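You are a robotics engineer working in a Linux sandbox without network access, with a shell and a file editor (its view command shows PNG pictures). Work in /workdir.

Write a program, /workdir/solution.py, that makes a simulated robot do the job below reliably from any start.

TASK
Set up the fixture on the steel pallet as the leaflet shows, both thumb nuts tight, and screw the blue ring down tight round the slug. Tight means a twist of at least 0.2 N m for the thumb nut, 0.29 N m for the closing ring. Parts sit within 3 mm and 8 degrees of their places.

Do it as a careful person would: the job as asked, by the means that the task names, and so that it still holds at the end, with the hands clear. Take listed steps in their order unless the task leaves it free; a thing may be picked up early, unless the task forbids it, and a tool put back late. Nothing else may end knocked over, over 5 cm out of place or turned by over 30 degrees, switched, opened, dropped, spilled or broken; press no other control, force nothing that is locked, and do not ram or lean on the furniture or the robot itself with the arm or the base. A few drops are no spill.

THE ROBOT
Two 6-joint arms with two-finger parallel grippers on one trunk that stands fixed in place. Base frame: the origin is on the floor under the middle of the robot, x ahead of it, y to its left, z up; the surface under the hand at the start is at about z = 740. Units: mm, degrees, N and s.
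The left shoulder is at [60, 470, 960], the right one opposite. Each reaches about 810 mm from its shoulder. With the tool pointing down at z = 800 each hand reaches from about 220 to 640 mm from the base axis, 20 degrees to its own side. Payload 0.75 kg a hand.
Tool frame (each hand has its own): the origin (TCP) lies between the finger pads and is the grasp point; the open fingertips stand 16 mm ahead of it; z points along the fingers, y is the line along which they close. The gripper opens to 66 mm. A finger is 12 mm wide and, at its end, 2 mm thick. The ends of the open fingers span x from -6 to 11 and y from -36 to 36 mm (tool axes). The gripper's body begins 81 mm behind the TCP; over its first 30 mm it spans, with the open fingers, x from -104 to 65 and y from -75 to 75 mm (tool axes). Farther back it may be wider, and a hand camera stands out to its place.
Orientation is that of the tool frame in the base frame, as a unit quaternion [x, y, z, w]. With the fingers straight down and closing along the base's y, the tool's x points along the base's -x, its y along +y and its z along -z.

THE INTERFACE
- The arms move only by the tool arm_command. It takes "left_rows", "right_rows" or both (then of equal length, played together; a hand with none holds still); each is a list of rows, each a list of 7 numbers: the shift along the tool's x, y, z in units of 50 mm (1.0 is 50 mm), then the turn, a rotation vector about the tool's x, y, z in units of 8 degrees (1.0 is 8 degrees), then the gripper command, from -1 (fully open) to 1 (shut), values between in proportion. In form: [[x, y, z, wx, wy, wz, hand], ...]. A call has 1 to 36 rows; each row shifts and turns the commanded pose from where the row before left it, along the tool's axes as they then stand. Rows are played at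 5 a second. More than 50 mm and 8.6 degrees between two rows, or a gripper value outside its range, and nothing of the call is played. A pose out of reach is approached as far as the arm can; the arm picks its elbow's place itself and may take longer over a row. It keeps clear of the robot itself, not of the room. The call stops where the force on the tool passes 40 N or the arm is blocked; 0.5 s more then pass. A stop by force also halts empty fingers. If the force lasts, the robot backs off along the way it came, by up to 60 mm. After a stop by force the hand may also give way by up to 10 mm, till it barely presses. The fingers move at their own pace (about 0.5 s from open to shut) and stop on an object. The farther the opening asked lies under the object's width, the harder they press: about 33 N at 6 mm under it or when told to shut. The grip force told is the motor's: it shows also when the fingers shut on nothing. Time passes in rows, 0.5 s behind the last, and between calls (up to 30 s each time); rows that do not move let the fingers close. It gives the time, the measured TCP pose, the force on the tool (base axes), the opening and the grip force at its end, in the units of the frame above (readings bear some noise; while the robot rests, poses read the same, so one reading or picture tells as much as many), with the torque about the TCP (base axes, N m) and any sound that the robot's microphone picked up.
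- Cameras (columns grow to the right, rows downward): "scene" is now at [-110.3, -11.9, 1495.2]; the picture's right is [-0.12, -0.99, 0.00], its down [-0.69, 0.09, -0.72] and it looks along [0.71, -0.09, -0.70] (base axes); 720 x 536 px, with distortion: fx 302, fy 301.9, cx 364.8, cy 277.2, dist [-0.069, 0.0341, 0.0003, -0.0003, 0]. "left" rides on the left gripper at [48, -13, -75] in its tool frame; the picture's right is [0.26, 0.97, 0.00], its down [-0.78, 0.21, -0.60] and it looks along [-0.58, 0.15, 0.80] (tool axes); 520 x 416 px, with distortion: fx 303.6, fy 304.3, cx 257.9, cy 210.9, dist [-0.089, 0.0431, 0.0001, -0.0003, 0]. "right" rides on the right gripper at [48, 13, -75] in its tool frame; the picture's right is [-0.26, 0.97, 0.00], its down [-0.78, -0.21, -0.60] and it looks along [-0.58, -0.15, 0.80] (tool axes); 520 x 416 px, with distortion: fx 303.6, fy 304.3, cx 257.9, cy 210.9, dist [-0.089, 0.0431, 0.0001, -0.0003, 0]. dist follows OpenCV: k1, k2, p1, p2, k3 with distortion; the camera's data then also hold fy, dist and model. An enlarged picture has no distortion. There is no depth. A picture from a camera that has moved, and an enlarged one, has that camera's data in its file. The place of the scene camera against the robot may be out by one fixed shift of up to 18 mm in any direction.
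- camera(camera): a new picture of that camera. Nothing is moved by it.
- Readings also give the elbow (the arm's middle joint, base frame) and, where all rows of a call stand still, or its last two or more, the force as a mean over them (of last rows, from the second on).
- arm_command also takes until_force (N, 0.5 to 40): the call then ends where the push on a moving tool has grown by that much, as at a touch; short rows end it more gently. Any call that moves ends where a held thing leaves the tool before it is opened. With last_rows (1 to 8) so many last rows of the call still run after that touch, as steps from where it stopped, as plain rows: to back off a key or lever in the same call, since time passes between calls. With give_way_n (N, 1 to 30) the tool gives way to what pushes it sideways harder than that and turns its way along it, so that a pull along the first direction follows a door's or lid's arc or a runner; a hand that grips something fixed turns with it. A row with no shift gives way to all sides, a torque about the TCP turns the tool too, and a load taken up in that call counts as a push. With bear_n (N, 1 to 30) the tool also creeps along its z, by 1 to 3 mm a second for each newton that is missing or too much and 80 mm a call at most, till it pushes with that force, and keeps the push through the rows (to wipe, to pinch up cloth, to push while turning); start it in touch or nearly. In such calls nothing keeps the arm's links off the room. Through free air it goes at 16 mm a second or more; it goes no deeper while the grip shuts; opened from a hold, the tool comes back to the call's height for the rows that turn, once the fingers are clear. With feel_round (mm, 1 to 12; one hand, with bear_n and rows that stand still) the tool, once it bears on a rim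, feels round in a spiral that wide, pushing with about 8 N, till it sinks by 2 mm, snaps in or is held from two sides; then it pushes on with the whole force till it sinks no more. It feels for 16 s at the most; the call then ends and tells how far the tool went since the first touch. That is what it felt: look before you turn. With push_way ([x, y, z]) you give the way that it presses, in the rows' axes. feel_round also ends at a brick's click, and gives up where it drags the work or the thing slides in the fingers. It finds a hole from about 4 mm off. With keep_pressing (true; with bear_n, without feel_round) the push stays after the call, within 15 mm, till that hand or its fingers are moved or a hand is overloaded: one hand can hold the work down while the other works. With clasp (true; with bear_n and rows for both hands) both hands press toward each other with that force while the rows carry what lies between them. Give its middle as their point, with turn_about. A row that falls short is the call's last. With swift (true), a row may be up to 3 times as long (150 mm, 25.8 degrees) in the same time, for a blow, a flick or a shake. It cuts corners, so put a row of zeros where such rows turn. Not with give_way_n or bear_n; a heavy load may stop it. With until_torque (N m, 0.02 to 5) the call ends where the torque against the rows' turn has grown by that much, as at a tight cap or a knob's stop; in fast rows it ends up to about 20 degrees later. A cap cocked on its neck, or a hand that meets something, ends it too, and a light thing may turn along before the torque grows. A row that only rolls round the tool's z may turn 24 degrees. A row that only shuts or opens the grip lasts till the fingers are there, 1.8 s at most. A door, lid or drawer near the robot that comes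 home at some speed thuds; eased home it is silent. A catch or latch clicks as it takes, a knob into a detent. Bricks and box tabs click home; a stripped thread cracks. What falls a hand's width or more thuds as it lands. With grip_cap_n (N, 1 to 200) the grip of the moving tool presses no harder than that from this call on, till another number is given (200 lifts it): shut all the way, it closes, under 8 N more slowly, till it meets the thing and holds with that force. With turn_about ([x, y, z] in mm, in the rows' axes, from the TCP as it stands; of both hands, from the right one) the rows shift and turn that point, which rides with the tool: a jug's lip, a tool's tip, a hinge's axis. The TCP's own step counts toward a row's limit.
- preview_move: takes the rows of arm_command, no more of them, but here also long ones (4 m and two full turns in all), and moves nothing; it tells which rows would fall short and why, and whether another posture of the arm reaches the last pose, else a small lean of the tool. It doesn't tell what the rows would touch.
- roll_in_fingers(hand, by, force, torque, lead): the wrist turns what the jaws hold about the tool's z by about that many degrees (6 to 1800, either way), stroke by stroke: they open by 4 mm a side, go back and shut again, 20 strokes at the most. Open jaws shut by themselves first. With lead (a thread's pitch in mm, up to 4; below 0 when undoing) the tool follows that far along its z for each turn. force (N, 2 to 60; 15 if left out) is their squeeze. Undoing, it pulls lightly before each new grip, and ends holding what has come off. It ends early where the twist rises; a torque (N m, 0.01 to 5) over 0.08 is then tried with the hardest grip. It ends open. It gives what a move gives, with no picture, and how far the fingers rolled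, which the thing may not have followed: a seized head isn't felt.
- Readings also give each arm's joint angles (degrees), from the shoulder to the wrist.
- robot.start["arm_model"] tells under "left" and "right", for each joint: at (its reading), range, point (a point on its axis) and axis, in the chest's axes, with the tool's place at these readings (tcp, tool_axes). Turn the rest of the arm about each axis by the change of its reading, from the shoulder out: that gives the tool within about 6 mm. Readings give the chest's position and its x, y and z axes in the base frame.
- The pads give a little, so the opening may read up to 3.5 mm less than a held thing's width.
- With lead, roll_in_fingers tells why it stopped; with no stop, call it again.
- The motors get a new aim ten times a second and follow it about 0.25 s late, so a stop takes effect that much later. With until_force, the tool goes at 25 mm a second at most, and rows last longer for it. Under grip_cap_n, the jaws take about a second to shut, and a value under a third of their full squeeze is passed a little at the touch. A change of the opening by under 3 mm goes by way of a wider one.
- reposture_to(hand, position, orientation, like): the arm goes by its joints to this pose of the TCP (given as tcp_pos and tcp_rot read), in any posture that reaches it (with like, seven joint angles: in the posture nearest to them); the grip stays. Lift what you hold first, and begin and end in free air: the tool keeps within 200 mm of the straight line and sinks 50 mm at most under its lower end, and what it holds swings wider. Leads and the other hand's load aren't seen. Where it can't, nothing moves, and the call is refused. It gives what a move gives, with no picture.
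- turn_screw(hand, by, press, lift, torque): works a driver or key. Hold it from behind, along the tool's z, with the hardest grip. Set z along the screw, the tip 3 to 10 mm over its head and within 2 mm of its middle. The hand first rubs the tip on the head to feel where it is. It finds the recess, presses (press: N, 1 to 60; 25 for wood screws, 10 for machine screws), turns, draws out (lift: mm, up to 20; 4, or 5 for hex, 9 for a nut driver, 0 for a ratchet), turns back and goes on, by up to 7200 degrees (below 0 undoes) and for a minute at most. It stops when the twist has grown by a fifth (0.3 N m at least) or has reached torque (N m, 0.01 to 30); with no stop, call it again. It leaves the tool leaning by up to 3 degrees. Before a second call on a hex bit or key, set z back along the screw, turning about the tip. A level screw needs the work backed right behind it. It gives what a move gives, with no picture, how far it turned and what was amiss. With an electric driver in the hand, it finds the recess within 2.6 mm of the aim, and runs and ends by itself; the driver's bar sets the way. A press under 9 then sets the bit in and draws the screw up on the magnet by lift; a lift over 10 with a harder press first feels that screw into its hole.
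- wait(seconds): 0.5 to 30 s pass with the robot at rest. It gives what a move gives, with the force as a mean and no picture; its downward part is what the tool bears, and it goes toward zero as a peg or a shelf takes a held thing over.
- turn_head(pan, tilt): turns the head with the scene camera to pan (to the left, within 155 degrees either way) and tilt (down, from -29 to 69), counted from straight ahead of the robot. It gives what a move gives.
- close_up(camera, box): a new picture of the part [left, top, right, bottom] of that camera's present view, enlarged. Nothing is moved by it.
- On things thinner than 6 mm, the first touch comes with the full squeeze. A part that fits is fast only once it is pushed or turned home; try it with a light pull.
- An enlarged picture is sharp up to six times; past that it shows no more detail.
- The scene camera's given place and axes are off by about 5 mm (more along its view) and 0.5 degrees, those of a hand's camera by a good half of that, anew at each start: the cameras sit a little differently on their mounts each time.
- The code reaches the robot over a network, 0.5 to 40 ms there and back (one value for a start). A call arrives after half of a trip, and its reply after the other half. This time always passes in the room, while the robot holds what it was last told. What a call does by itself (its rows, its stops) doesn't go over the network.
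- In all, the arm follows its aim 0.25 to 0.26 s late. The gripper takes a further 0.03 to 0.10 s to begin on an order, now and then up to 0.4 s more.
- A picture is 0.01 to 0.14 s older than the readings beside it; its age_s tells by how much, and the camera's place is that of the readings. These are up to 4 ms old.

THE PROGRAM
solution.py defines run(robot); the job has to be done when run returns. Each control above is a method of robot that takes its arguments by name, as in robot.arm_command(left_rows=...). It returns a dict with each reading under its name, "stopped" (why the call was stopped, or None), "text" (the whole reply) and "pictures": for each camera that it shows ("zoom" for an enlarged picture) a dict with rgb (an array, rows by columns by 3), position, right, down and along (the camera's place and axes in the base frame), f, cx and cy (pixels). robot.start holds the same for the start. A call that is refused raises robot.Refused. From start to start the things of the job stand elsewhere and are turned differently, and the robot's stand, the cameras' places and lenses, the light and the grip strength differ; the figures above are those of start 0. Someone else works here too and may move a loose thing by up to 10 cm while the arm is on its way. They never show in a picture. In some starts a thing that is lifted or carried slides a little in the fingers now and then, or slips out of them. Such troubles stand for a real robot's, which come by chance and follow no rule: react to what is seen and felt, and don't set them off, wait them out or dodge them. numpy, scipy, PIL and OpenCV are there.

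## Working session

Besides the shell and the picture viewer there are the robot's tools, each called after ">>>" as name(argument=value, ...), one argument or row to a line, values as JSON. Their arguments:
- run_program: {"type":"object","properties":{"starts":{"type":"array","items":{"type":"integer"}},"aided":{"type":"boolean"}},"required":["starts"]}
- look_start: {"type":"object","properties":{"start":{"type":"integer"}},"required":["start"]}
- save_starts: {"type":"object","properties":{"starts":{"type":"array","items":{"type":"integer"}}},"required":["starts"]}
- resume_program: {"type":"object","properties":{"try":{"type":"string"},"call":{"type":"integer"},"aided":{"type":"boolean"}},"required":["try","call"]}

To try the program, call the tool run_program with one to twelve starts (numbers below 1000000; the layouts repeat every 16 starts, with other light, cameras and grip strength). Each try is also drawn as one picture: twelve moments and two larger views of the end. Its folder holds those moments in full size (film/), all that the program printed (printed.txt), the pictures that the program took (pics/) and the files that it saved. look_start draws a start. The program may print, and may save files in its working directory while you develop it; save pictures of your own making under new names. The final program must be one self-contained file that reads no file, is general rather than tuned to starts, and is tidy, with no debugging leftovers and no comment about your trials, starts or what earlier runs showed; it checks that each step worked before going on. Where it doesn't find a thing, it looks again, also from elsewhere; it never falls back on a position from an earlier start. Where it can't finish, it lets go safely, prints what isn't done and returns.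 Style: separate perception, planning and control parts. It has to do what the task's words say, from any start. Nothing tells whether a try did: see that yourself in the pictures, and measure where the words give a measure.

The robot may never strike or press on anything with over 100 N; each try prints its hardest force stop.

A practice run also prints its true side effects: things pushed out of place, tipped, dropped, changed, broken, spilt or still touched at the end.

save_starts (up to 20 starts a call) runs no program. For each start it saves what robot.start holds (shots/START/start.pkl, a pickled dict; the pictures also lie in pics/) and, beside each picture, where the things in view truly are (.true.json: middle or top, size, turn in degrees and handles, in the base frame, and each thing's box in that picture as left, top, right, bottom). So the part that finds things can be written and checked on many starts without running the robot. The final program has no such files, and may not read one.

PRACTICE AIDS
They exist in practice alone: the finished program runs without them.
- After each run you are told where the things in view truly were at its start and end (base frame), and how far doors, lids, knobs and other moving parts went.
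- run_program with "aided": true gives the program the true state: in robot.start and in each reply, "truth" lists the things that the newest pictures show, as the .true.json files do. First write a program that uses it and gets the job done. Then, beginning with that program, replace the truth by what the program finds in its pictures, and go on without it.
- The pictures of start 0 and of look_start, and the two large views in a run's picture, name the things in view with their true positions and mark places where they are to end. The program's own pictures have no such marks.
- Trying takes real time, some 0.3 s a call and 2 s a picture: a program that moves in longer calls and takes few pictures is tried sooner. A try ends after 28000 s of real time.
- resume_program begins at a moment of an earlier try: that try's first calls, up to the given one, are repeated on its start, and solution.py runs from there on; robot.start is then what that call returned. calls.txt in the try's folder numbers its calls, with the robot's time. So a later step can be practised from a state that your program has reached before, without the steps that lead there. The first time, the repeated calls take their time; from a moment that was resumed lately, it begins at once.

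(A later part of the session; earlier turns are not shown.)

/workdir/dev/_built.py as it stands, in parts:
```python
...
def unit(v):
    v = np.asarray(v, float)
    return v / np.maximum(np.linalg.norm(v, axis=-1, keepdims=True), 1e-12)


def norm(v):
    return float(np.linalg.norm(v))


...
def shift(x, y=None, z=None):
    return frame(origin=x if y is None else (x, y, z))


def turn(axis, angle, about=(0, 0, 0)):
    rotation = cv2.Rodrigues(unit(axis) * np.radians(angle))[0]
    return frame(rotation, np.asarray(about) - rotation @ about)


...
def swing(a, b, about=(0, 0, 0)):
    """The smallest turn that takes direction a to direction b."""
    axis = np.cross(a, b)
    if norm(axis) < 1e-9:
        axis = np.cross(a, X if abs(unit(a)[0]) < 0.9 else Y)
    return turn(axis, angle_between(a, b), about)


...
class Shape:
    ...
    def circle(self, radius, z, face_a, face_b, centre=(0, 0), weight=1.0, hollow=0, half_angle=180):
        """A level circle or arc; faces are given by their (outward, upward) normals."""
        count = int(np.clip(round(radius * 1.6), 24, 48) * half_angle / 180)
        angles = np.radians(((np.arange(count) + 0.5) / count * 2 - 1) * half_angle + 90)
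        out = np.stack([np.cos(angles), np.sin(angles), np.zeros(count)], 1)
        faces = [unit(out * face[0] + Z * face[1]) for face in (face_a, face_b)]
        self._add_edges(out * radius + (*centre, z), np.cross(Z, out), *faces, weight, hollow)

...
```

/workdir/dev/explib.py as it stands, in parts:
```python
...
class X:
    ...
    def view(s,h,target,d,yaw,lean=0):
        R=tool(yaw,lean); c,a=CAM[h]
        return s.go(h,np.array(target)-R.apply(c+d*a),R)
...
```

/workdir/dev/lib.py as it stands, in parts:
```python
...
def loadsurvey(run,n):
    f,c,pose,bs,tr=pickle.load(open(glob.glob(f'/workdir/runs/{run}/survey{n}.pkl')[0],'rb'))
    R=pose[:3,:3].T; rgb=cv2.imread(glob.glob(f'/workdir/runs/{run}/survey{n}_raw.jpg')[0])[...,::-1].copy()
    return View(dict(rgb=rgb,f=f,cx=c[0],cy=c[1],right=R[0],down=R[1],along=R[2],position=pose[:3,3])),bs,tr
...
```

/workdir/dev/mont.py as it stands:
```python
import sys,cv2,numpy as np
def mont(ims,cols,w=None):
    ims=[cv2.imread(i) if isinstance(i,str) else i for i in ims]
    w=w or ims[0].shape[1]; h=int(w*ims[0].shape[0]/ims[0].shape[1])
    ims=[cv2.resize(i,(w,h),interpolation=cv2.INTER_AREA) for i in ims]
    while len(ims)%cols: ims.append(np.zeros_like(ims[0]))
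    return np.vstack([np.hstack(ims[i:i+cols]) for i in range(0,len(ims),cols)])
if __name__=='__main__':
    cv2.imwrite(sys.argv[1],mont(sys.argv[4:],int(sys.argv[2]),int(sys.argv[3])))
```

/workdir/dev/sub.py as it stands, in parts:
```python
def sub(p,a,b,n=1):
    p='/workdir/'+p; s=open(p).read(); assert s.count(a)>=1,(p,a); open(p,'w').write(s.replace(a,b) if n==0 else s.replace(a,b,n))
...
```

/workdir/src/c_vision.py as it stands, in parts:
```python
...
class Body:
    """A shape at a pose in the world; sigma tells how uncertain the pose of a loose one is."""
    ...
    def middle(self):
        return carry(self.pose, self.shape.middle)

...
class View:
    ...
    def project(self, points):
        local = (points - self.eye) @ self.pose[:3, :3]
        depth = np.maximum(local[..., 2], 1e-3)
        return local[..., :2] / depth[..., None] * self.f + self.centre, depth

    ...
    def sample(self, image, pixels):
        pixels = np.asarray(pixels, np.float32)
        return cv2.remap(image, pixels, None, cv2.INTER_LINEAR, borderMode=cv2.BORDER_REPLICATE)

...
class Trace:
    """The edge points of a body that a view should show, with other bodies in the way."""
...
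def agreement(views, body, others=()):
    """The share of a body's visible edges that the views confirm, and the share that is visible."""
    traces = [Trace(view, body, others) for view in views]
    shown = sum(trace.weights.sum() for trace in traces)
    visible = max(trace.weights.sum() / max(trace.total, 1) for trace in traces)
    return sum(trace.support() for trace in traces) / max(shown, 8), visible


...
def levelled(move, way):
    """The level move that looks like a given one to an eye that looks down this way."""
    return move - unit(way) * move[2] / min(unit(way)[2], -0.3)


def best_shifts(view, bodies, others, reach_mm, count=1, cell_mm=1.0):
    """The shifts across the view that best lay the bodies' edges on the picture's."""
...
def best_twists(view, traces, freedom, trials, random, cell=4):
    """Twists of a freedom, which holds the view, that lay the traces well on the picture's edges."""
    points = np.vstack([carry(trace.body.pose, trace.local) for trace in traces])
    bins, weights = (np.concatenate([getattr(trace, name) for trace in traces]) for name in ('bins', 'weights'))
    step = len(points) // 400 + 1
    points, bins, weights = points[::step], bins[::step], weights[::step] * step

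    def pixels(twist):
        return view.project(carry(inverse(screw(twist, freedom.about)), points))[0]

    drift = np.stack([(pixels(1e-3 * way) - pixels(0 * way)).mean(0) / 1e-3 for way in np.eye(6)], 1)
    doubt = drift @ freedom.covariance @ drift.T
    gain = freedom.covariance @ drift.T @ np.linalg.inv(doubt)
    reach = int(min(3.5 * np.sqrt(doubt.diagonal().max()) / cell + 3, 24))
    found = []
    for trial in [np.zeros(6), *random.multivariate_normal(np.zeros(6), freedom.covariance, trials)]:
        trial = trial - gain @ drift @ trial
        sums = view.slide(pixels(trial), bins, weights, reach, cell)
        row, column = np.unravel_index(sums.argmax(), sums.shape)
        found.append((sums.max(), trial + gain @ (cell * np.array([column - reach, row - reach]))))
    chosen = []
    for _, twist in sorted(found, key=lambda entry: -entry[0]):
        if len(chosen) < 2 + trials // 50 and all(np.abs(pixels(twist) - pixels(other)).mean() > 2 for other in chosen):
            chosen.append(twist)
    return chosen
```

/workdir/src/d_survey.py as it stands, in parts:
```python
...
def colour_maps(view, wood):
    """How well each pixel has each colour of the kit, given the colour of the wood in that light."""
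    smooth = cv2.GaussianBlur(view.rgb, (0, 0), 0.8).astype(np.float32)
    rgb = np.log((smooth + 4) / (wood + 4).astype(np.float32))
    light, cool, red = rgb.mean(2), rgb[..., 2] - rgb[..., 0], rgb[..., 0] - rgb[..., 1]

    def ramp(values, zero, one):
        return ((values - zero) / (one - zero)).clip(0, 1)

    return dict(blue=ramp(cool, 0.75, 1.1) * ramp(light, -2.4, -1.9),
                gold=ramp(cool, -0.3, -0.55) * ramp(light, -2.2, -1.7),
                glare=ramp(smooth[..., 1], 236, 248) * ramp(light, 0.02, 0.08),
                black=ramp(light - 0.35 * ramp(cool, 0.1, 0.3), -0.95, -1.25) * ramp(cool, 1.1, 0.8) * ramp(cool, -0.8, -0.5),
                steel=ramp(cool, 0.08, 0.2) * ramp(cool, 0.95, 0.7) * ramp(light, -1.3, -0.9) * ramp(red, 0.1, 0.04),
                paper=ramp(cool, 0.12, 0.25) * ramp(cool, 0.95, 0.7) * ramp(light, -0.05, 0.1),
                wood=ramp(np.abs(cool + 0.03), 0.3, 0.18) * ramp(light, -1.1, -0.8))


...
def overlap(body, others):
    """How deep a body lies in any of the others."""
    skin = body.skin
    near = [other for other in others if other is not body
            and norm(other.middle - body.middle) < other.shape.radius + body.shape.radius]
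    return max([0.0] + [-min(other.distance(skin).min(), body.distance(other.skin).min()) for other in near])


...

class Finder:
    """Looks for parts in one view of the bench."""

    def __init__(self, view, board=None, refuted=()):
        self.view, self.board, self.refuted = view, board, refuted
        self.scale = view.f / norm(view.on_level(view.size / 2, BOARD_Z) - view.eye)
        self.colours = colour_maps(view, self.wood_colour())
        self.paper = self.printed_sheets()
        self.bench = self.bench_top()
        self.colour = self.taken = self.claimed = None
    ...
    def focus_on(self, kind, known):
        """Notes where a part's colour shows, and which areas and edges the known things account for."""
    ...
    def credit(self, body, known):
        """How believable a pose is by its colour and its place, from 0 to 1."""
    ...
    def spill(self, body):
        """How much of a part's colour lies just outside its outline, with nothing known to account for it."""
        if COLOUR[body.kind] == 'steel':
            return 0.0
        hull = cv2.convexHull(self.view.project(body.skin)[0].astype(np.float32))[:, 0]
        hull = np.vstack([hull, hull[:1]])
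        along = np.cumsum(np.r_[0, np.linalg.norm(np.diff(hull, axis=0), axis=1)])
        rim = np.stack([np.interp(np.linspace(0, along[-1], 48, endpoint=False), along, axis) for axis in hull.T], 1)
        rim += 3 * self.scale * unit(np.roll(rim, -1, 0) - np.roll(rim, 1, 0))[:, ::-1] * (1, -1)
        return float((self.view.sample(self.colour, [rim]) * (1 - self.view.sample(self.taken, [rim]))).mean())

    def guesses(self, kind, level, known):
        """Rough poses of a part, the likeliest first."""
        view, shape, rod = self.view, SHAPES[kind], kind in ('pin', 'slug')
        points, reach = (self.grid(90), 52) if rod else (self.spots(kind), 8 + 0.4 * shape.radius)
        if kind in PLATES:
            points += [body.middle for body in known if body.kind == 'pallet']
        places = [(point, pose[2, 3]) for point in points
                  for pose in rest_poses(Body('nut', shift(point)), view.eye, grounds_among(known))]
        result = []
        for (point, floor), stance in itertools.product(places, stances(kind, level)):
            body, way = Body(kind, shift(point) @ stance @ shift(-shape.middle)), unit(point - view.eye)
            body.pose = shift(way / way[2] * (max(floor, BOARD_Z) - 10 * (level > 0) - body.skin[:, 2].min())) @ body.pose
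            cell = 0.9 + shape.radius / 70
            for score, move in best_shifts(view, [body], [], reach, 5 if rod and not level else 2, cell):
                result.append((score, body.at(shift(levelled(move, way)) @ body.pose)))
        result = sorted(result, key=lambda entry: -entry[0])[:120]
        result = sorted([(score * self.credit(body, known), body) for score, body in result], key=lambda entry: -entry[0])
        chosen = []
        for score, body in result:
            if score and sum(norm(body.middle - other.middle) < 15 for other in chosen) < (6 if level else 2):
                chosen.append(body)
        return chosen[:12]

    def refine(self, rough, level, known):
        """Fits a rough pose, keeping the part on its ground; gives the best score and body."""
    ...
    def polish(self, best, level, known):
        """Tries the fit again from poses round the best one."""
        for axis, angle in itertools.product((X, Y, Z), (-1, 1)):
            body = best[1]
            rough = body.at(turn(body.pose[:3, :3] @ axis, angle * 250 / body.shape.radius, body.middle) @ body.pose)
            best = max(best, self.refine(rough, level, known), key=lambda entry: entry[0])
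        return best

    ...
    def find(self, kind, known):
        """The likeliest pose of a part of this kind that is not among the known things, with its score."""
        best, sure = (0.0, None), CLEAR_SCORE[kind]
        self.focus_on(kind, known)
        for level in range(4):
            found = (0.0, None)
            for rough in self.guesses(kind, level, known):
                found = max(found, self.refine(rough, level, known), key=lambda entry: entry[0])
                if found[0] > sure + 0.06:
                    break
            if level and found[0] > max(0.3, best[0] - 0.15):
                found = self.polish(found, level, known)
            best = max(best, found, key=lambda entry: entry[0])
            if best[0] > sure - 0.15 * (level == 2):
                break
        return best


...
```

View /workdir/v/a.png

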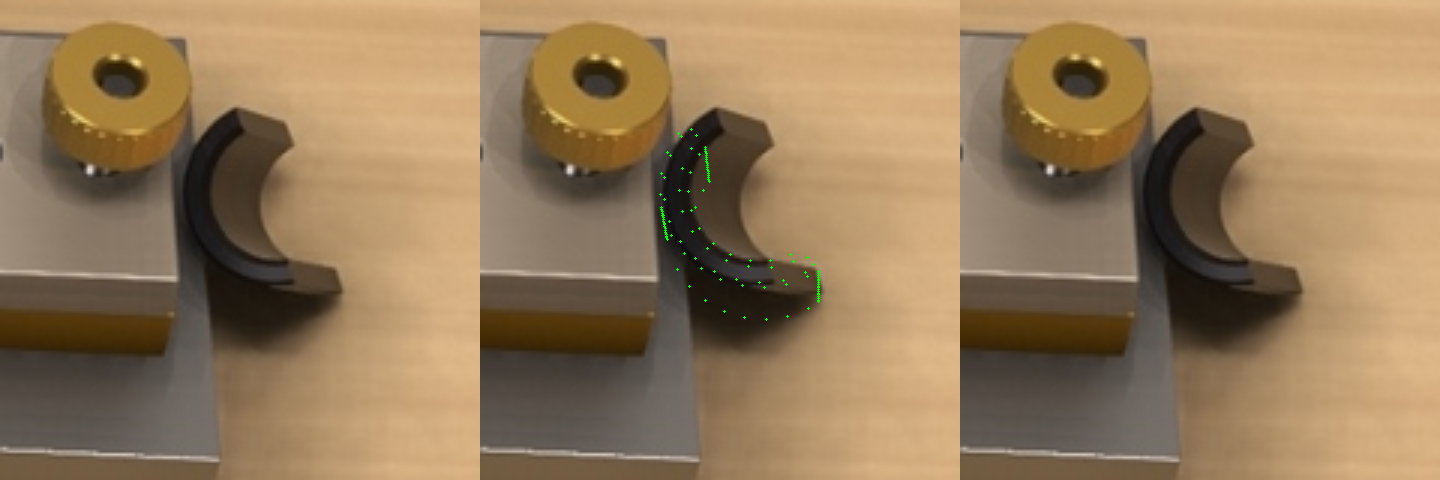

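```bash
cd /workdir/dev; sed -n '/^def best_shifts/,/^def /p' ../src/c_vision.py; python3 - <<'E'
from lib import *
v,bs,tr=loadsurvey('025_start32',6)
known=[Body(k,p) for k,p,l in bs[:-1]]
F=Finder(v,known[1]); F.focus_on('jaw',known)
sh=SHAPES['jaw']
res=[]
for yaw in (-20,0,20,30):
  for dx in (-4,0,4):
    b=Body('jaw',shift(389+dx,-151,778)@turn(Z,yaw)@turn(X,-41)@shift(-sh.middle))
    sc,c=F.refine(b,3,known); res.append((sc,c))
    print(yaw,dx,f'{sc:.2f}',c.middle,c.axis,np.round(agreement([v],c,known),2),F.credit(c,known),F.spill(c),overlap(c,known))
c=max(res,key=lambda e:e[0])[1]
print(best_shifts(v,[c],[],18,2,0.9+sh.radius/70))
im=v.rgb[...,::-1].copy(); px=v.project(c.middle)[0].astype(int)
m=cv2.resize(im[px[1]-80:px[1]+80,px[0]-80:px[0]+80],None,fx=3,fy=3)
for p in Trace(v,c,known).pixels: cv2.circle(m,tuple(((p-px+80)*3).astype(int)),1,(0,255,0),-1)
cv2.imwrite('/workdir/v/a.png',m)
pickle.dump(c.pose,open('/tmp/truejaw.pkl','wb'))
for g in F.guesses('jaw',3,known): print(g.middle.round(),g.axis,gap(g.pose,c.pose),best_shifts(v,[g],[],2,1,0.9+sh.radius/70)[0][0],F.credit(g,known))
E
```

```text
def best_shifts(view, bodies, others, reach_mm, count=1, cell_mm=1.0):
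    """The shifts across the view that best lay the bodies' edges on the picture's."""
    traces = [t for t in (Trace(view, body, others) for body in bodies) if len(t)]
    if not traces:
        return []
    scale = np.median(np.concatenate([trace.scale for trace in traces]))
    cell = int(np.clip(round(scale * cell_mm), 2, 8))
    reach = int(reach_mm * scale / cell) + 1
    sums = sum(view.slide(trace.pixels, trace.bins, trace.weights, reach, cell) for trace in traces)
    sums = sums / max(sum(trace.weights.sum() for trace in traces), 20)
    rows, columns = np.nonzero(sums >= cv2.dilate(sums, np.ones((5, 5))))
    middle = np.mean(np.vstack([trace.pixels for trace in traces]), 0)
    result = []
    for i in np.argsort(-sums[rows, columns])[:count]:
        rays = view.rays([middle, middle + cell * np.array([columns[i] - reach, rows[i] - reach])])
        result.append((float(sums[rows[i], columns[i]]), (unit(rays[1]) * norm(rays[0]) - rays[0]) * view.f / scale))
    return result


def best_twists(view, traces, freedom, trials, random, cell=4):
-20 -4 0.09 [ 383.27 -149.9   778.66] [0.3  0.64 0.71] [0.27 0.93] 0.7660399913787842 0.1297605186700821 0.653022694033961
-20 0 0.15 [ 391.3  -150.43  777.98] [0.22 0.57 0.79] [0.34 0.96] 0.777891492843628 0.12166085094213486 0.10457743941469744
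-20 4 0.13 [ 392.23 -151.73  778.4 ] [0.19 0.67 0.72] [0.32 0.97] 0.7738821029663085 0.1478351205587387 0.09880942780746338
0 -4 0.16 [ 386.79 -150.39  777.93] [0.02 0.66 0.75] [0.34 0.95] 0.8058251142501831 0.12321678549051285 1.4257239620008022e-06
0 0 0.11 [ 390.65 -151.06  777.69] [-0.04  0.65  0.76] [0.28 0.96] 0.8036546468734742 0.1596667319536209 0.0
0 4 0.14 [ 394.   -149.84  777.77] [-0.    0.64  0.77] [0.34 0.95] 0.8003972053527832 0.17508947849273682 0.0
20 -4 0.11 [ 383.55 -150.68  777.97] [-0.15  0.6   0.78] [0.28 0.95] 0.8191541433334351 0.16581527888774872 0.0
20 0 0.12 [ 389.97 -149.73  778.62] [-0.16  0.69  0.71] [0.32 0.92] 0.8277466535568238 0.2015179544687271 0.6238312525736802
20 4 0.15 [ 393.96 -150.55  777.94] [-0.29  0.54  0.79] [0.38 0.96] 0.7927987098693847 0.23145143687725067 0.46079982786395135
30 -4 0.09 [ 384.49 -149.9   779.32] [-0.24  0.55  0.8 ] [0.26 0.96] 0.8243085861206054 0.20211581885814667 0.8642391826667328
30 0 0.14 [ 390.46 -150.23  778.58] [-0.41  0.53  0.74] [0.35 0.96] 0.8337254524230957 0.23376266658306122 0.7577706871200292
30 4 0.16 [ 394.75 -149.18  780.21] [-0.4   0.54  0.74] [0.44 0.92] 0.7743411302566529 0.2605632245540619 0.7725984844599765
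[(0.37072233307600355, array([-1.32, -5.55,  0.28])), (0.3014446917086658, array([ 0.12, 16.6 , -3.37]))]
[ 371. -140.  813.] [-0.47  0.18  0.87] (38.17053274602014, np.float64(25.81016595374794)) 0.5460382838819676 0.7568434524536134
[ 386. -145.  792.] [-0.47  0.18  0.87] (13.458892080561611, np.float64(25.81016595374794)) 0.5497872983708999 0.7512994384765626
[ 384. -136.  795.] [-0.46 -0.2   0.87] (26.7175097972336, np.float64(47.964471917576006)) 0.5417320568099794 0.770659523010254
[ 384. -135.  795.] [ 0.46  0.2  -0.87] (50.11854064005578, np.float64(158.47286733266856)) 0.5064749717712403 0.7827031723335359
[ 386. -145.  792.] [ 0.45 -0.23 -0.87] (49.60681858946525, np.float64(170.97744701240387)) 0.5090826792905105 0.7228755187988282
[ 369. -132.  816.] [-0.46 -0.2   0.87] (46.33172223822865, np.float64(47.964471917576006)) 0.5244017589704791 0.71326473236084
[ 371. -140.  813.] [ 0.45 -0.23 -0.87] (75.86659299474084, np.float64(170.97744701240387)) 0.4892868791807009 0.7165958786010743
[ 368. -131.  816.] [ 0.46  0.2  -0.87] (76.99368807106158, np.float64(158.47286733266856)) 0.49229450393141366 0.7267888641357422
[ 389. -140.  795.] [-0.5   0.    0.87] (18.91827522322524, np.float64(51.14600763354132)) 0.4343862393828696 0.7300820541381836
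[339. -18. 799.] [ 0.32  0.82 -0.47] (153.36800512140124, np.float64(97.12882669868802)) 0.496518706570922 0.6664390300021115
[341. -15. 799.] [-0.4   0.79  0.47] (146.76321602036495, np.float64(49.24273763555624)) 0.5424157666488432 0.6121228094307936
[339. -18. 799.] [-0.23 -0.85  0.47] (175.72336283230908, np.float64(108.02174943401769)) 0.4814779324001736 0.6758880784076382
```

```bash
cd /workdir/dev; python3 - <<'E'
from lib import *
v,bs,tr=loadsurvey('025_start32',6)
known=[Body(k,p) for k,p,l in bs[:-1]]
F=Finder(v,known[1]); F.focus_on('jaw',known)
sh=SHAPES['jaw']
ax=unit(np.array([-.5,.4,.77]))
for yaw in (-15,0,15):
    b=Body('jaw',shift(389,-151,778)@swing(Z,ax,0*Z)@turn(Z,yaw)@shift(-sh.middle))
    s,m=best_shifts(v,[b],[],18,2,0.9+sh.radius/70)[0]; b.pose=shift(levelled(m,b.middle-v.eye))@b.pose
    sc,c=F.refine(b,3,known)
    print(yaw,f'{s:.2f} {sc:.2f}',c.middle,c.axis,np.round(agreement([v],c,known),2),F.credit(c,known),F.spill(c),overlap(c,known))
for g in F.guesses('jaw',3,known)[:6]:
    t0=time.time(); best=F.refine(g,3,known)
    for i in range(3):
        best=F.polish(best,3,known); c=best[1]
        print(i,f'{best[0]:.2f}',c.middle,c.axis,np.round(agreement([v],c,known),2),f'{F.credit(c,known):.2f} {F.spill(c):.2f} {time.time()-t0:.1f}')
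E
```

```text
-15 0.53 0.21 [ 404.17 -150.92  782.09] [-0.48  0.41  0.78] [0.53 1.  ] 0.7104557275772094 0.2568446397781372 0.0
0 0.57 0.34 [ 398.21 -150.77  778.93] [-0.49  0.42  0.76] [0.76 1.  ] 0.7403214931488038 0.28254711627960205 0.0
15 0.71 0.34 [ 398.21 -150.77  778.93] [-0.49  0.42  0.76] [0.76 1.  ] 0.7406163454055786 0.28246334195137024 0.0
0 0.24 [ 381.89 -140.78  800.74] [-0.41  0.11  0.91] [0.54 0.99] 0.75 0.22 0.4
1 0.26 [ 378.15 -139.71  800.81] [-0.22  0.07  0.97] [0.53 0.89] 0.75 0.09 1.0
2 0.32 [ 377.46 -139.16  800.97] [-0.26  0.06  0.97] [0.6  0.88] 0.76 0.07 1.5
0 0.34 [ 398.21 -150.77  778.93] [-0.49  0.42  0.76] [0.76 1.  ] 0.74 0.28 0.4
1 0.34 [ 398.21 -150.76  778.93] [-0.49  0.42  0.76] [0.76 1.  ] 0.74 0.28 0.7
2 0.34 [ 398.21 -150.76  778.93] [-0.49  0.42  0.76] [0.76 1.  ] 0.74 0.28 1.0
0 0.18 [ 360.84 -129.91  824.15] [-0.39 -0.25  0.89] [0.48 0.96] 0.67 0.18 0.4
1 0.18 [ 360.84 -129.91  824.15] [-0.39 -0.25  0.89] [0.48 0.96] 0.67 0.18 0.7
2 0.18 [ 360.84 -129.91  824.15] [-0.39 -0.25  0.89] [0.48 0.96] 0.67 0.18 1.1
0 0.18 [ 361.43 -129.37  825.47] [ 0.47  0.21 -0.86] [0.48 0.95] 0.69 0.19 0.4
1 0.18 [ 361.43 -129.37  825.47] [ 0.47  0.21 -0.86] [0.48 0.95] 0.69 0.19 0.7
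2 0.18 [ 361.43 -129.37  825.47] [ 0.47  0.21 -0.86] [0.48 0.95] 0.69 0.19 1.1
0 0.34 [ 377.98 -140.08  800.78] [ 0.33 -0.12 -0.94] [0.59 0.94] 0.77 0.05 0.6
1 0.34 [ 377.98 -140.08  800.78] [ 0.33 -0.12 -0.94] [0.59 0.94] 0.77 0.05 1.0
2 0.34 [ 377.98 -140.08  800.78] [ 0.33 -0.12 -0.94] [0.59 0.94] 0.77 0.05 1.5
0 0.19 [ 362.1  -130.13  824.96] [-0.32 -0.07  0.95] [0.51 1.  ] 0.62 0.14 0.4
1 0.19 [ 362.1  -130.13  824.96] [-0.32 -0.07  0.95] [0.51 1.  ] 0.62 0.14 0.7
2 0.19 [ 362.1  -130.13  824.96] [-0.32 -0.07  0.95] [0.51 1.  ] 0.62 0.14 1.1
```

```bash
cd /workdir/dev; python3 - <<'E'
from sub import *
p='src/d_survey.py'
sub(p,"""                steel=ramp(cool, 0.08, 0.2)""","""                shadow=ramp(light, -0.8, -1.0) * ramp(cool, 0.2, 0.05) * ramp(cool, -0.55, -0.3),
                steel=ramp(cool, 0.08, 0.2)""")
sub(p,"""        return float((self.view.sample(self.colour, [rim]) * (1 - self.view.sample(self.taken, [rim]))).mean())""",
"""        colour, taken, shadow = (self.view.sample(image, [rim]) for image in (self.colour, self.taken, self.colours['shadow']))
        return float((colour * (1 - taken) * (1 - shadow)).mean())""")
sub(p,"""            found = (0.0, None)
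            for rough in self.guesses(kind, level, known):
                found = max(found, self.refine(rough, level, known), key=lambda entry: entry[0])
                if found[0] > sure + 0.06:
                    break
            if level and found[0] > max(0.3, best[0] - 0.15):
                found = self.polish(found, level, known)
            best = max(best, found, key=lambda entry: entry[0])
""","""            found = []
            for rough in self.guesses(kind, level, known):
                found.append(self.refine(rough, level, known))
                if found[-1][0] > sure + 0.06:
                    break
            for result in sorted(found, key=lambda entry: -entry[0])[:max(1, level + 1)]:
                if level and result[0] > max(0.15, best[0] - 0.15):
                    result = self.polish(result, level, known)
                best = max(best, result, key=lambda entry: entry[0])
""")
sub(p,"[:max(1, level + 1)]","[:level + 1]")
E
python3 - <<'E'
from lib import *
for n in (5,6):
    v,bs,tr=loadsurvey('025_start32',n)
    known=[Body(k,p) for k,p,l in bs[:-1]]
    F=Finder(v,known[1]); t0=time.time(); sc,c=F.find('jaw',known); print(time.time()-t0,sc,c.middle,c.axis,F.spill(c))
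E
grep -c . /tmp/r1.txt; head -3 /tmp/r1.txt; cat cmp.py; cut -d' ' -f1 /tmp/r1.txt | cut -d_ -f1 | sort | uniq -c
```

```text
15.206140041351318 0.4628638016112723 [ 398.2  -150.79  778.94] [-0.49  0.42  0.76] 0.06089255213737488
13.922451496124268 0.3447286775368231 [340.04 -16.1  797.94] [-0.21  0.92  0.32] 0.10096166282892227
139
024_start18 1 19s
024_start18 2 18s nut0.54[-17.   7.  18.]t48/45@[622.0, -308.0, 751.0]
024_start25 1 11s
import sys
def load(f): return {tuple(l.split()[:2]):(float(l.split()[2][:-1]),' '.join(l.split()[3:])) for l in open(f) if l[0]=='0'}
a,b=load(sys.argv[1]),load(sys.argv[2]); ks=[k for k in a if k in b]
print(len(ks),'time',sum(a[k][0] for k in ks),sum(b[k][0] for k in ks),'bad',sum(bool(a[k][1]) for k in ks),sum(bool(b[k][1]) for k in ks))
for k in ks:
    if a[k][1] or b[k][1]: print(*k,'|',a[k][1][:110],'=>',b[k][1][:130])
      7 024
     35 025
     17 026
     27 027
     53 030
```

```bash
cd /workdir/dev; python3 - <<'E'
from sub import *
p='src/d_survey.py'
sub(p,"""        result = sorted(result, key=lambda entry: -entry[0])[:120]
        result = sorted([(score * self.credit(body, known), body) for score, body in result], key=lambda entry: -entry[0])
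        chosen = []
        for score, body in result:
            if score and sum(norm(body.middle - other.middle) < 15 for other in chosen) < (6 if level else 2):
                chosen.append(body)
        return chosen[:12]
""","""        result = [(score * self.credit(body, known), body) for score, body in sorted(result, key=lambda entry: -entry[0])[:120]]
        return [body for _, body in shortlist(result, 6 if level else 2)[:12]]
""")
sub(p,"""            for result in sorted(found, key=lambda entry: -entry[0])[:level + 1]:""","""            for result in shortlist(found, 2)[:2 * level + 1]:""")
sub(p,"""class Finder:
""",'''def shortlist(scored, per_place):
    """Scored bodies, the best first, with no more than so many in one place."""
    chosen = []
    for score, body in sorted(scored, key=lambda entry: -entry[0]):
        if score > 0 and sum(norm(body.middle - other.middle) < 15 for _, other in chosen) < per_place:
            chosen.append((score, body))
    return chosen


class Finder:
''')
E
python3 - <<'E'
from lib import *
for n in (5,6):
    v,bs,tr=loadsurvey('025_start32',n)
    known=[Body(k,p) for k,p,l in bs[:-1]]
    F=Finder(v,known[1]); t0=time.time(); sc,c=F.find('jaw',known); print(time.time()-t0,sc,c.middle,c.axis,F.spill(c))
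E
(python3 t36.py 0 2 024 025 026 027 030 > /tmp/r2a.txt 2>&1 &); (python3 t36.py 1 2 024 025 026 027 030 > /tmp/r2b.txt 2>&1 &) ; sleep 1
```

```text
16.900546550750732 0.4628638016112723 [ 398.2  -150.79  778.94] [-0.49  0.42  0.76] 0.06089255213737488
15.897969722747803 0.4499898564100234 [ 398.21 -150.77  778.93] [-0.49  0.42  0.76] 0.08871326595544815
```

```bash
cd /workdir; cat src/h_plan.py
```

```text
# =====================================================================================
# PLANNING
# =====================================================================================

TIP = 16.0
DOWNWARD = turn(Y, 180)
SAFE_TILTS = dict(pin=(), slug=(8,), nut=(10, 20), ring=(15, 30), chuck=(15, 30), riser=(15, 30), jaw=())


class Grasp:
    """A way to hold a part: the tool's pose in the part's frame, and the width between the pads.

    The fingers' middle line crosses the anchor, so deep behind their tips, and leans about the
    closing line. A pinch takes a plate that stands on edge, across its thickness. A pinch or a steep
    grasp may leave the part on its edge, to settle by itself; tips are such poses.
    """

    def __init__(self, kind, anchor, depth, yaw, lean, width, cost, pinch=False):
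        middle = 0.5 if kind in ('nut', 'ring') else 2.0
        self.pose = (shift(anchor) @ turn(X, 90 * pinch) @ turn(Z, yaw) @ turn(Y, lean) @ DOWNWARD
                     @ shift(-middle, 0, depth - TIP))
        self.width, self.lean, self.depth = width, lean, depth
        self.cost = cost + abs(lean) / 60 + (min(abs(lean), 50) / 45) ** 2
        self.opening = min(width + 13, Arm.FULL_OPENING)
        self.tilts = np.array([42, 55] if pinch else [0] + [tilt for tilt in SAFE_TILTS[kind] if abs(lean) - tilt > 20])
        skin = SHAPES[kind].skin
        turns = [turn(X if pinch else np.sign(lean) * heading(yaw + 90), -tilt) for tilt in self.tilts]
        edges = [skin[carry(tip, skin)[:, 2].argmin()] for tip in turns]
        self.tips = np.array([shift(edge) @ tip @ shift(-edge) for tip, edge in zip(turns, edges)])


def make_grasps(kind):
    """The grasps of a part; a nut, a ring or a jaw may have to be taken from its underside."""
    leans = [sign * lean for lean in (0, 5, 10, 15, 20, 27, 35, 42, 48) for sign in (1, -1)][1:]
    steep = [sign * lean for lean in (55, 62, 75, 90, 105, 120, 132, 138, 150, 165, 180) for sign in (1, -1)][:-1]
    table = dict(
        pin=(10.0, [0], leans + steep[:8], [((0, 0, 30), 7, 0), ((0, 0, 29), 3, 0.5), ((0, 0, 28), 0.5, 1.0)]),
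        slug=(25.0, [0], leans + steep[:8], [((0, 0, 49), 7, 0), ((0, 0, 42), 7, 0.3), ((0, 0, 42), 3, 0.7)]),
        nut=(26.0, [0], leans + steep, [((0, 0, 11), 6.5, 0), ((0, 0, 11), 4, 0.4), ((0, 0, 13), 4, 0.6), ((0, 0, 11), 2, 0.9)]),
        ring=(58.0, [0], leans + steep, [((0, 0, 16), 7, 0), ((0, 0, 19), 5, 0.4)]),
        chuck=(46.0, range(0, 180, 15), leans + steep[:4], [((0, 0, 24), 7, 0)]),
        riser=(56.0, [0], leans + steep[:8], [((0, 0, 8), 5.5, 0), ((0, 0, 8), 3, 0.4)]),
        jaw=(36.0, [90, -90], leans + steep, [((0, 2.5, 34), 7, 0), ((0, 2.5, 30), 3, 0.4), ((0, 4.5, 24), 0, 1.0), ((0, 7.5, 24), 0, 2.0)]))
    width, yaws, leans, anchors = table[kind]
    grasps = [Grasp(kind, np.array(anchor) - (kind == 'jaw' and abs(lean) > 90) * (2 * anchor[2] - HEIGHT[kind]) * Z,
                    depth, yaw, lean, width, cost) for anchor, depth, cost in anchors for yaw in yaws for lean in leans]
    return grasps + [Grasp(kind, (0, -21, HEIGHT[kind] / 2), 7, 0, lean, HEIGHT[kind], 1.0, pinch=True)
                     for lean in (0, 20, -20, 35, -35) * (kind in PLATES)]


def make_symmetries(kind):
    """The motions that leave a part as it is."""
    step = 15 if kind in ROUND_KINDS else 360 if kind == 'jaw' else 180
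    flips = [np.eye(4)] + [turn(X, 180, Z * HEIGHT[kind] / 2)] * (kind in ('pin', 'slug', 'riser'))
    return [flip @ turn(Z, yaw) for flip in flips for yaw in range(0, 360, step)]


GRASPS = {kind: make_grasps(kind) for kind in HEIGHT}
SLIDING_GRASPS = dict(
    riser=[Grasp('riser', (x, 0, 8), 4, 0, lean, 56.0, abs(x) / 60) for x in (-62, -45, 0, 45, 62) for lean in (0, 20, -20, 35, -35, 48, -48)],
    chuck=[grasp for grasp in GRASPS['chuck'] if abs(grasp.lean) in (0, 20, 35, 48)])
SYMMETRIES = {kind: np.array(make_symmetries(kind)) for kind in HEIGHT}


@functools.lru_cache(64)
def hand_points(opening, outermost=False):
    """Points on the gripper and the margin that each should keep; the margins grow toward the wrist."""
    points = np.vstack([FINGERS[side].skin + side * opening / 2 * Y for side in (-1, 1)] + [SHAPES['palm'].skin])
    if outermost:
        points = points[ConvexHull(points).vertices]
    return points, 0.6 + 0.055 * (TIP - points[:, 2])


def resting(part, pose):
    """The pose at which a part so turned rests on the board, with its middle over that origin."""
    pose = pose @ shift(-part.shape.middle)
    return shift(Z * (BOARD_Z - part.at(pose).skin[:, 2].min())) @ pose


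def settled(part, pose):
    """The pose that a part takes when it is left on the board."""
    skin = part.at(pose).skin
    return swing(pose[:3, 2], Z, skin[skin[:, 2].argmin()]) @ pose if pose[2, 2] > 0.5 else pose


class Planner:
    """Chooses grasps, resting places and paths."""

    APPROACH, SQUEEZE = 42.0, 2.0
    LEVEL_HOLD = 36.0  # at a greater lean a plate sags between the fingers

    def __init__(self, world):
        self.world, self.shunned = world, []

    def strain(self, arm, poses, rise, kind=None):
        """How awkward it is for the arm to be at each pose and to lift such a part from it; infinite if it can't."""
        bare = arm.calibration.bare(poses)
        slack = np.minimum(arm.chain.slack(bare), arm.chain.slack(shift(Z * rise) @ bare))
        q = arm.chain.solve(bare)
        _, _, bend, twist, pitch, roll = np.moveaxis(q, -1, 0)
        lean = np.degrees(np.arccos(np.clip(-bare[..., 2, 2], -1, 1)))
        able = (slack > 2) & (lean < 53) & (bend < 150) & (pitch > 22) & (pitch < 118) & (abs(twist) < 80) & (abs(roll) < 163)
        cost = 1.5 * (1 - slack / 30).clip(0) ** 2 + (roll / 200) ** 2 + (twist / 70) ** 2 + (lean / 60) ** 2
        if kind in PLATES:
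            burden = arm.chain.burden(q) * dict(chuck=1.0, riser=0.97)[kind]
            able, cost = able & (burden < 0.997), cost + 3 * ((burden - 0.952) / 0.041).clip(0) ** 2
        for other, pose in self.shunned:
            if other is arm:
                apart = np.abs(poses - pose)[..., :3, :] / (0.25, 0.25, 0.25, 15)
                cost = cost + 1.5 * (apart.max((-2, -1)) < 1)
        return np.where(able, cost, np.inf)

    @staticmethod
    def reaches(arm, pose):
        """Whether the arm gets to a pose, however awkwardly."""
        return arm.chain.slack(arm.calibration.bare(pose)) > -3 and angle_between(pose[:3, 2], -Z) < 60

    def room(self, pose, opening, part):
        """How much room the open hand has to spare at a pose and on its way there."""
        room = np.inf
        for back, outermost in ((0, True), (0, False), (15, False), (self.APPROACH, False)):
            if room > -self.SQUEEZE:
                points, margins = hand_points(opening, outermost)
                room = min(room, self.world.clearance(carry(pose @ shift(-back * Z), points), margins, [part]))
        return room

    def crowding(self, pose, opening, part):
        """A cost for want of room; the hand gives up its margins only as a last resort."""
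        room = self.room(pose, opening, part)
        return np.inf if room <= -self.SQUEEZE else 1.2 * max(0.0, 1 - room / 5) ** 2 + (room < 0) * (5 - 2 * room)

    def easiest(self, part, tools, strains, opening):
        """The cost and the index of the easiest of some poses of the tool at a part."""
        best = (np.inf, None)
        for k in np.argsort(strains):
            if strains[k] >= best[0]:
                break
            cost = strains[k] + self.crowding(tools[k], opening, part)
            if cost < best[0]:
                best = (cost, k)
        return best

    def has_room(self, part, pose, room):
        """Whether a part at a pose would keep so far from all things but the board."""
        skin, skip = part.at(pose).skin, [part, self.world.board]
        return self.world.clearance(skin + 25 * Z, room, skip) >= 0 and all(
            body.distance(skin).min() >= room for body in self.world.bodies
            if body not in skip and norm(body.middle - skin.mean(0)) < body.shape.radius + part.shape.radius + room)

    def free_spots(self, part, count):
        """Upright poses of a part on the board with room round them, those nearest to the pallet first."""
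        world, spots = self.world, []
        half = BOARD_SIZE / 2 - 30
        grid = [(x, y, 0) for x in np.arange(-half[0], half[0], 20) for y in np.arange(-half[1], half[1], 20)]
        points = sorted(carry(world.board.pose, grid), key=lambda p: norm(p - world.pallet.pose[:3, 3]) + 0.4 * p[0])
        yaws = (0,) if part.kind in ROUND_KINDS else (0, 90, 45, 135)
        for point, yaw, room in ((p, yaw, room) for room in (24, 12) for p in points for yaw in yaws):
            if len(spots) < count and all(norm(point - spot[:3, 3]) > 55 for spot in spots):
                pose = frame(world.board.pose[:3, :3], point) @ turn(Z, yaw)
                overhang = (np.abs(carry(inverse(world.board.pose), part.at(pose).skin)[:, :2]) - BOARD_SIZE / 2).max()
                if overhang < -10 and self.has_room(part, pose, room):
                    spots.append(pose)
        return spots

    def transfer(self, part, seats):
        """The next move on the cheapest way of a part to one of the seats; it may end at a resting place."""
        search = Search(self, part, seats)
        best = search.solve()
        if best.cost > Search.RESTAGING + 0.5:
            spots = self.free_spots(part, 22)
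            yaws = range(0, 360, 45) if part.kind == 'jaw' else (0,)
            best = search.solve('upright', [spot @ turn(Z, yaw) for spot in spots[:12] for yaw in yaws])
            angles = [-90] + [180] * bool(part.axis[2] < -0.3) + [90] * bool(part.kind == 'jaw' and part.pose[2, 1] > 0.7)
            stances = [('overturned', turn(X, angle)) for angle in angles]
            for role, stance in [('upright', np.eye(4))] if part.kind in PLATES else stances:
                if best.cost > 3 * Search.RESTAGING:
                    poses = [resting(part, spot @ turn(Z, yaw) @ stance) for spot in spots for yaw in range(0, 360, 30)]
                    best = search.solve(role, [pose for pose in poses if self.has_room(part, pose, 5)])
        if part.kind in PLATES and best.cost > 3.5 * Search.RESTAGING:
            slide = self.slide(part)
            return slide if slide.arm else best
        return best

    def slide(self, part):
        """A short slide that frees a plate which can't be lifted where it lies."""
        best, spins, board = Transfer(np.inf), SYMMETRIES[part.kind], [self.world.board]
        moves = [shift(length * heading(angle)) for length in (30, 55) for angle in range(0, 360, 30)]
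        moves = [move for move in moves if self.has_room(part, move @ part.pose, 8)
                 and self.has_room(part, between(np.eye(4), move, 0.4) @ part.pose, 0)
                 and overlap(part.at(move @ part.pose), board) < overlap(part, board) + 12 * (abs(part.axis[2]) < 0.99) + 2]
        for arm, grasp, start in itertools.product(self.world.link.arms, SLIDING_GRASPS[part.kind], part.pose @ spins):
            tool = start @ grasp.pose
            cost = grasp.cost + self.strain(arm, tool, 15)
            if moves and cost < best.cost:
                cost += self.crowding(tool, grasp.opening, part)
            if moves and cost < best.cost:
                tools = np.array(moves) @ tool
                strains = np.minimum(self.strain(arm, tools, 15, part.kind), self.strain(arm, tools, 15) + 5)
                extra, k = self.easiest(part, tools, strains, grasp.opening)
                if cost + extra < best.cost:
                    best = Transfer(cost + extra, arm, grasp, start, moves[k] @ start, slides=True)
        return best

    def refuge(self, arm):
        """A pose on the board at which the arm can leave its load: upright, or else as it is."""
        part = arm.load
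        spots = self.free_spots(part, 8)
        yaws = range(0, 360, 180 if part.kind in PLATES else 30)
        for stance in (np.eye(4), swing(part.pose[2, :3], Z)) * bool(spots):
            poses = np.array([resting(part, spot @ turn(Z, yaw) @ stance) for spot in spots for yaw in yaws])
            tools = poses @ inverse(arm.hold)
            k = self.easiest(part, tools, self.strain(arm, tools, 20, part.kind), round(arm.grip_width + 9))[1]
            if k is not None:
                return poses[k]

    def strokes(self, part):
        """The arm, the grasp and the poses of an upright part through which one stroke turns it farthest."""
        poses = np.array([part.pose @ turn(Z, yaw) for yaw in range(0, 360, 5)])
        best = (0, None, None, None)
        for grasp, arm in itertools.product(GRASPS[part.kind], self.world.link.arms):
            if abs(grasp.lean) <= 20 and grasp.depth > 6:
                tools = poses @ grasp.pose
                rolls = arm.chain.solve(arm.calibration.bare(tools))[:, 5]
                able = np.isfinite(self.strain(arm, tools, 12)) & (np.abs(rolls) < 153)
                order = np.array([k for k in np.argsort(rolls) if able[k]], int)
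                run = max(np.split(order, np.flatnonzero(np.diff(rolls[order]) > 9) + 1), key=len)
                merit = len(run) / (1 + abs(grasp.lean) / 15)
                if merit > best[0] and all(self.room(tool, grasp.width + 9, part) > 0 for tool in tools[run[::4]]):
                    best = (merit, arm, grasp, poses[run])
        return best[1:]

    def route(self, arm, goal):
        """A path of the joints to a pose, no higher than it needs to be; None if there is none."""
        points, margins = hand_points(round(max(arm.opening, arm.width)))
        if arm.load:
            skin = carry(arm.hold, arm.load.shape.skin)
            points, margins = np.vstack([points, skin]), np.r_[margins, np.full(len(skin), 6.0 * (arm.load.kind in PLATES))]

        def is_free(pose):
            return self.world.clearance(carry(pose, points), margins + 12, [arm.load]) >= 0

        ends = [arm.pose, goal]
        lows = [carry(end, points)[:, 2].min() for end in ends]
        for tuck, level in itertools.product((0, 70), min(lows) + np.arange(0, 260, 15)):
            tops = []
            for end, low in zip(ends, lows):
                inward = unit((arm.chain.shoulder - end[:3, 3]) * (1, 1, 0))
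                tops.append(shift(Z * max(0.0, level - low) + tuck * inward * (level - low > 60)) @ end)
            distance, angle = gap(*tops)
            joints = np.linspace(*map(arm.calibration.solve, tops), int(max(distance / 14, angle / 3.5)) + 2)
            crossing = [arm.calibration.pose(q) for q in joints]
            if distance < 8 and angle < 4 or all(map(is_free, crossing)):
                if arm.load and not tuck:
                    crossing = self.lowered(arm, crossing, ends, is_free)
                up = arm.line(crossing[0], 30) if gap(ends[0], crossing[0])[0] > 1 else []
                down = arm.line(goal, 25, crossing[-1]) if gap(goal, crossing[-1])[0] > 1 else []
                return up + arm.through(crossing, 26 if arm.load else 38) + down

    @staticmethod
    def lowered(arm, crossing, ends, is_free):
        """A level crossing, lowered wherever there is room, so that a load has little way to fall."""
        spare = np.zeros(len(crossing))
        for k, pose in enumerate(crossing):
            for drop in range(6, int(pose[2, 3] - min(end[2, 3] for end in ends)), 6):
                lower = shift(-drop * Z) @ pose
                if arm.chain.slack(arm.calibration.bare(lower)) < 2 or not is_free(lower):
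                    break
                spare[k] = drop
        for k, end in zip((0, -1), ends):
            spare[k] = min(spare[k], max(0.0, crossing[k][2, 3] - end[2, 3]))
        along = np.cumsum([0.0] + [gap(a, b)[0] for a, b in zip(crossing, crossing[1:])])
        drops = (spare + 2.0 * (np.abs(along - along[:, None]) - 16).clip(0)).min(1)
        return [shift(-drop * Z) @ pose for drop, pose in zip(drops, crossing)]


class Transfer:
    """A plan to move a part once: to a seat, or to a resting place if that is None."""

    def __init__(self, cost, arm=None, grasp=None, start=None, end=None, seat=None, slides=False):
        self.cost, self.arm, self.grasp, self.start, self.end = cost, arm, grasp, start, end
        self.seat, self.slides = seat, slides


class Search:
    """Finds the cheapest chain of up to four moves that brings a part to a seat.

    Two tables tell, for each stop and each hold, what it costs to pick the part up there and to
    place it there. They begin as lower bounds, and are made exact where the cheapest chain runs.
    """

    PICK, PLACE = 0, 1
    RESTAGING = 2.2

    def __init__(self, planner, part, seats):
        self.planner, self.part, self.seats = planner, part, seats
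        self.holds = list(itertools.product(planner.world.link.arms, GRASPS[part.kind]))
        self.stops, self.chosen = [], {}
        self.costs = np.zeros((2, 0, len(self.holds)))
        self.add('start', [part.pose])
        self.add('seat', [seat.pose for seat in seats])

    def options(self, action, role, poses, hold):
        """For each of the poses, those that come to the same, and what they cost if nothing is near."""
        (arm, grasp), same, extra = hold, SYMMETRIES[self.part.kind], 0.0
        if action == self.PLACE:
            same = same[same[:, 2, 2] > 0]
            if role == 'upright':
                same, extra = (same[:, None] @ grasp.tips).reshape(-1, 4, 4), np.tile(grasp.tilts / 25, len(same))
        options = np.array(poses)[:, None] @ same
        tools = options @ grasp.pose
        points, margins = hand_points(grasp.opening, True)
        lowest = (tools[..., 2, :3] @ points.T - margins).min(-1) + tools[..., 2, 3]
        able = lowest > (BENCH_Z if role == 'start' else BOARD_Z)
        if role == 'seat' and self.part.kind in PLATES:
            able &= abs(grasp.lean) < Planner.LEVEL_HOLD
        strains = self.planner.strain(arm, tools, self.seats[0].hover if role == 'seat' else 18, self.part.kind)
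        return options, np.where(able, strains + extra, np.inf)

    def add(self, role, poses):
        costs = np.full((2, len(poses), len(self.holds)), np.inf)
        for action in dict(start=[self.PICK], seat=[self.PLACE]).get(role, [self.PICK, self.PLACE]):
            for k, hold in enumerate(self.holds):
                costs[action, :, k] = self.options(action, role, poses, hold)[1].min(1)
        self.stops += [(role, pose) for pose in poses]
        self.costs = np.concatenate([self.costs, costs], 1)

    def make_exact(self, action, stop, k):
        (role, pose), grasp = self.stops[stop], self.holds[k][1]
        (options,), (strains,) = self.options(action, role, [pose], self.holds[k])
        opening = grasp.opening if action == self.PICK else grasp.width + 7
        self.costs[action, stop, k], best = self.planner.easiest(self.part, options @ grasp.pose, strains, opening)
        self.chosen[action, stop, k] = None if best is None else options[best]

    def cheapest_chain(self):
        """The cost of the cheapest chain by the tables, and the entries that it runs through."""
        done = np.array([role == 'seat' for role, _ in self.stops])
        grasps = np.array([grasp.cost for _, grasp in self.holds])
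        to_go, layers = np.where(done, 0, np.inf), []
        for _ in range(4):
            placing = self.costs[self.PLACE] + to_go[:, None]
            moving = self.costs[self.PICK] + grasps + placing.min(0)
            to_go = np.where(done, 0, moving.min(1) + self.RESTAGING)
            layers.append((moving.argmin(1), placing.argmin(0)))
        entries, stop = [], 0
        for holds, ends in reversed(layers):
            if not done[stop]:
                entries += [(self.PICK, stop, holds[stop]), (self.PLACE, ends[holds[stop]], holds[stop])]
                stop = ends[holds[stop]]
        return to_go[0] - self.RESTAGING, entries

    def solve(self, role=None, poses=()):
        """The first move of the cheapest chain, after more stops have been added."""
        if poses:
            self.add(role, poses)
        while True:
            cost, entries = self.cheapest_chain()
            if not np.isfinite(cost):
                return Transfer(np.inf)
            rough = [entry for entry in entries if entry not in self.chosen]
            if not rough:
                _, stop, k = entries[1]
                seat = self.seats[stop - 1] if self.stops[stop][0] == 'seat' else None
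                return Transfer(cost, *self.holds[k], self.chosen[entries[0]], self.chosen[entries[1]], seat)
            self.make_exact(*rough[0])


class Seat:
    """Where a part belongs on the pallet, and the heights over the pallet's foot on its way there.

    The part's foot is clear of everything at top, meets its guide at entry, and slides freely down to
    rest. From there a threaded part is screwed down till it takes a twist, in N m.
    """

    def __init__(self, name, kind, pallet, place, entry, top=None, rest=None, twist=None):
        z = place[2, 3]
        self.name, self.kind, self.pallet, self.place, self.twist = name, kind, pallet, place, twist
        self.entry, self.hover, self.rest = entry - z, (top or entry) + 13 - z, (rest or z) - z
        self.part = self.borne = None

    @property
    def pose(self):
        return self.pallet.pose @ self.place

    @property
    def finished(self):
        return self.part is not None and (self.twist is None or self.borne is not None)

    @property
    def fault(self):
        if not self.finished:
            return f'{self.name} is not tight' if self.part else f'{self.name} is not in place'
        if self.twist and self.borne < self.twist:
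            return f'{self.name} may not be tight, as the fingers slip on it at {self.borne:.2f} N m'

    def height(self, part):
        """How far a part is above the seat."""
        return (part.middle - carry(self.pose, part.shape.middle))[2]

    def guides(self, part):
        """Whether a part is in this seat's guide, at whatever height."""
        aside = (part.middle - carry(self.pose, part.shape.middle))[:2]
        return part.kind == self.kind and norm(aside) < 4 and self.height(part) < self.entry + 3

    def holds(self, part):
        """Whether a part has gone in as far as it slides."""
        upright = np.max((part.pose @ SYMMETRIES[self.kind])[:, 2, 2]) > np.cos(np.radians(6))
        return self.guides(part) and upright and self.height(part) < self.rest + 3.2


def make_seats(pallet):
    """The seats in the leaflet's order, in groups within which the order is free."""
    chuck = PALLET_TOP + RISER_TOP
    flange, boss = chuck + FLANGE_TOP, chuck + BOSS_TOP
    floor = boss - BORE_DEPTH
    slug_top = floor + HEIGHT['slug']
    return [
        [Seat('a dowel pin', 'pin', pallet, shift(x, 0, PALLET_TOP - PIN_DEPTH), PALLET_TOP) for x in (-PIN_X, PIN_X)],
        [Seat('the riser', 'riser', pallet, shift(PALLET_TOP * Z), STUD_TOP)],
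        [Seat('the chuck body', 'chuck', pallet, shift(chuck * Z), STUD_TOP)],
        [Seat('a thumb nut', 'nut', pallet, shift(x, 0, flange), STUD_TOP, rest=flange + 8.0, twist=0.2)
         for x in (-STUD_X, STUD_X)],
        [Seat('a soft jaw', 'jaw', pallet, shift(floor * Z) @ turn(Z, yaw), boss) for yaw in (0, 180)],
        [Seat('the slug', 'slug', pallet, shift(floor * Z), floor + HEIGHT['jaw'])],
        [Seat('the ring', 'ring', pallet, shift(RING_Z * Z), slug_top - 26, top=slug_top, rest=RING_Z + 6, twist=0.29)]]
```

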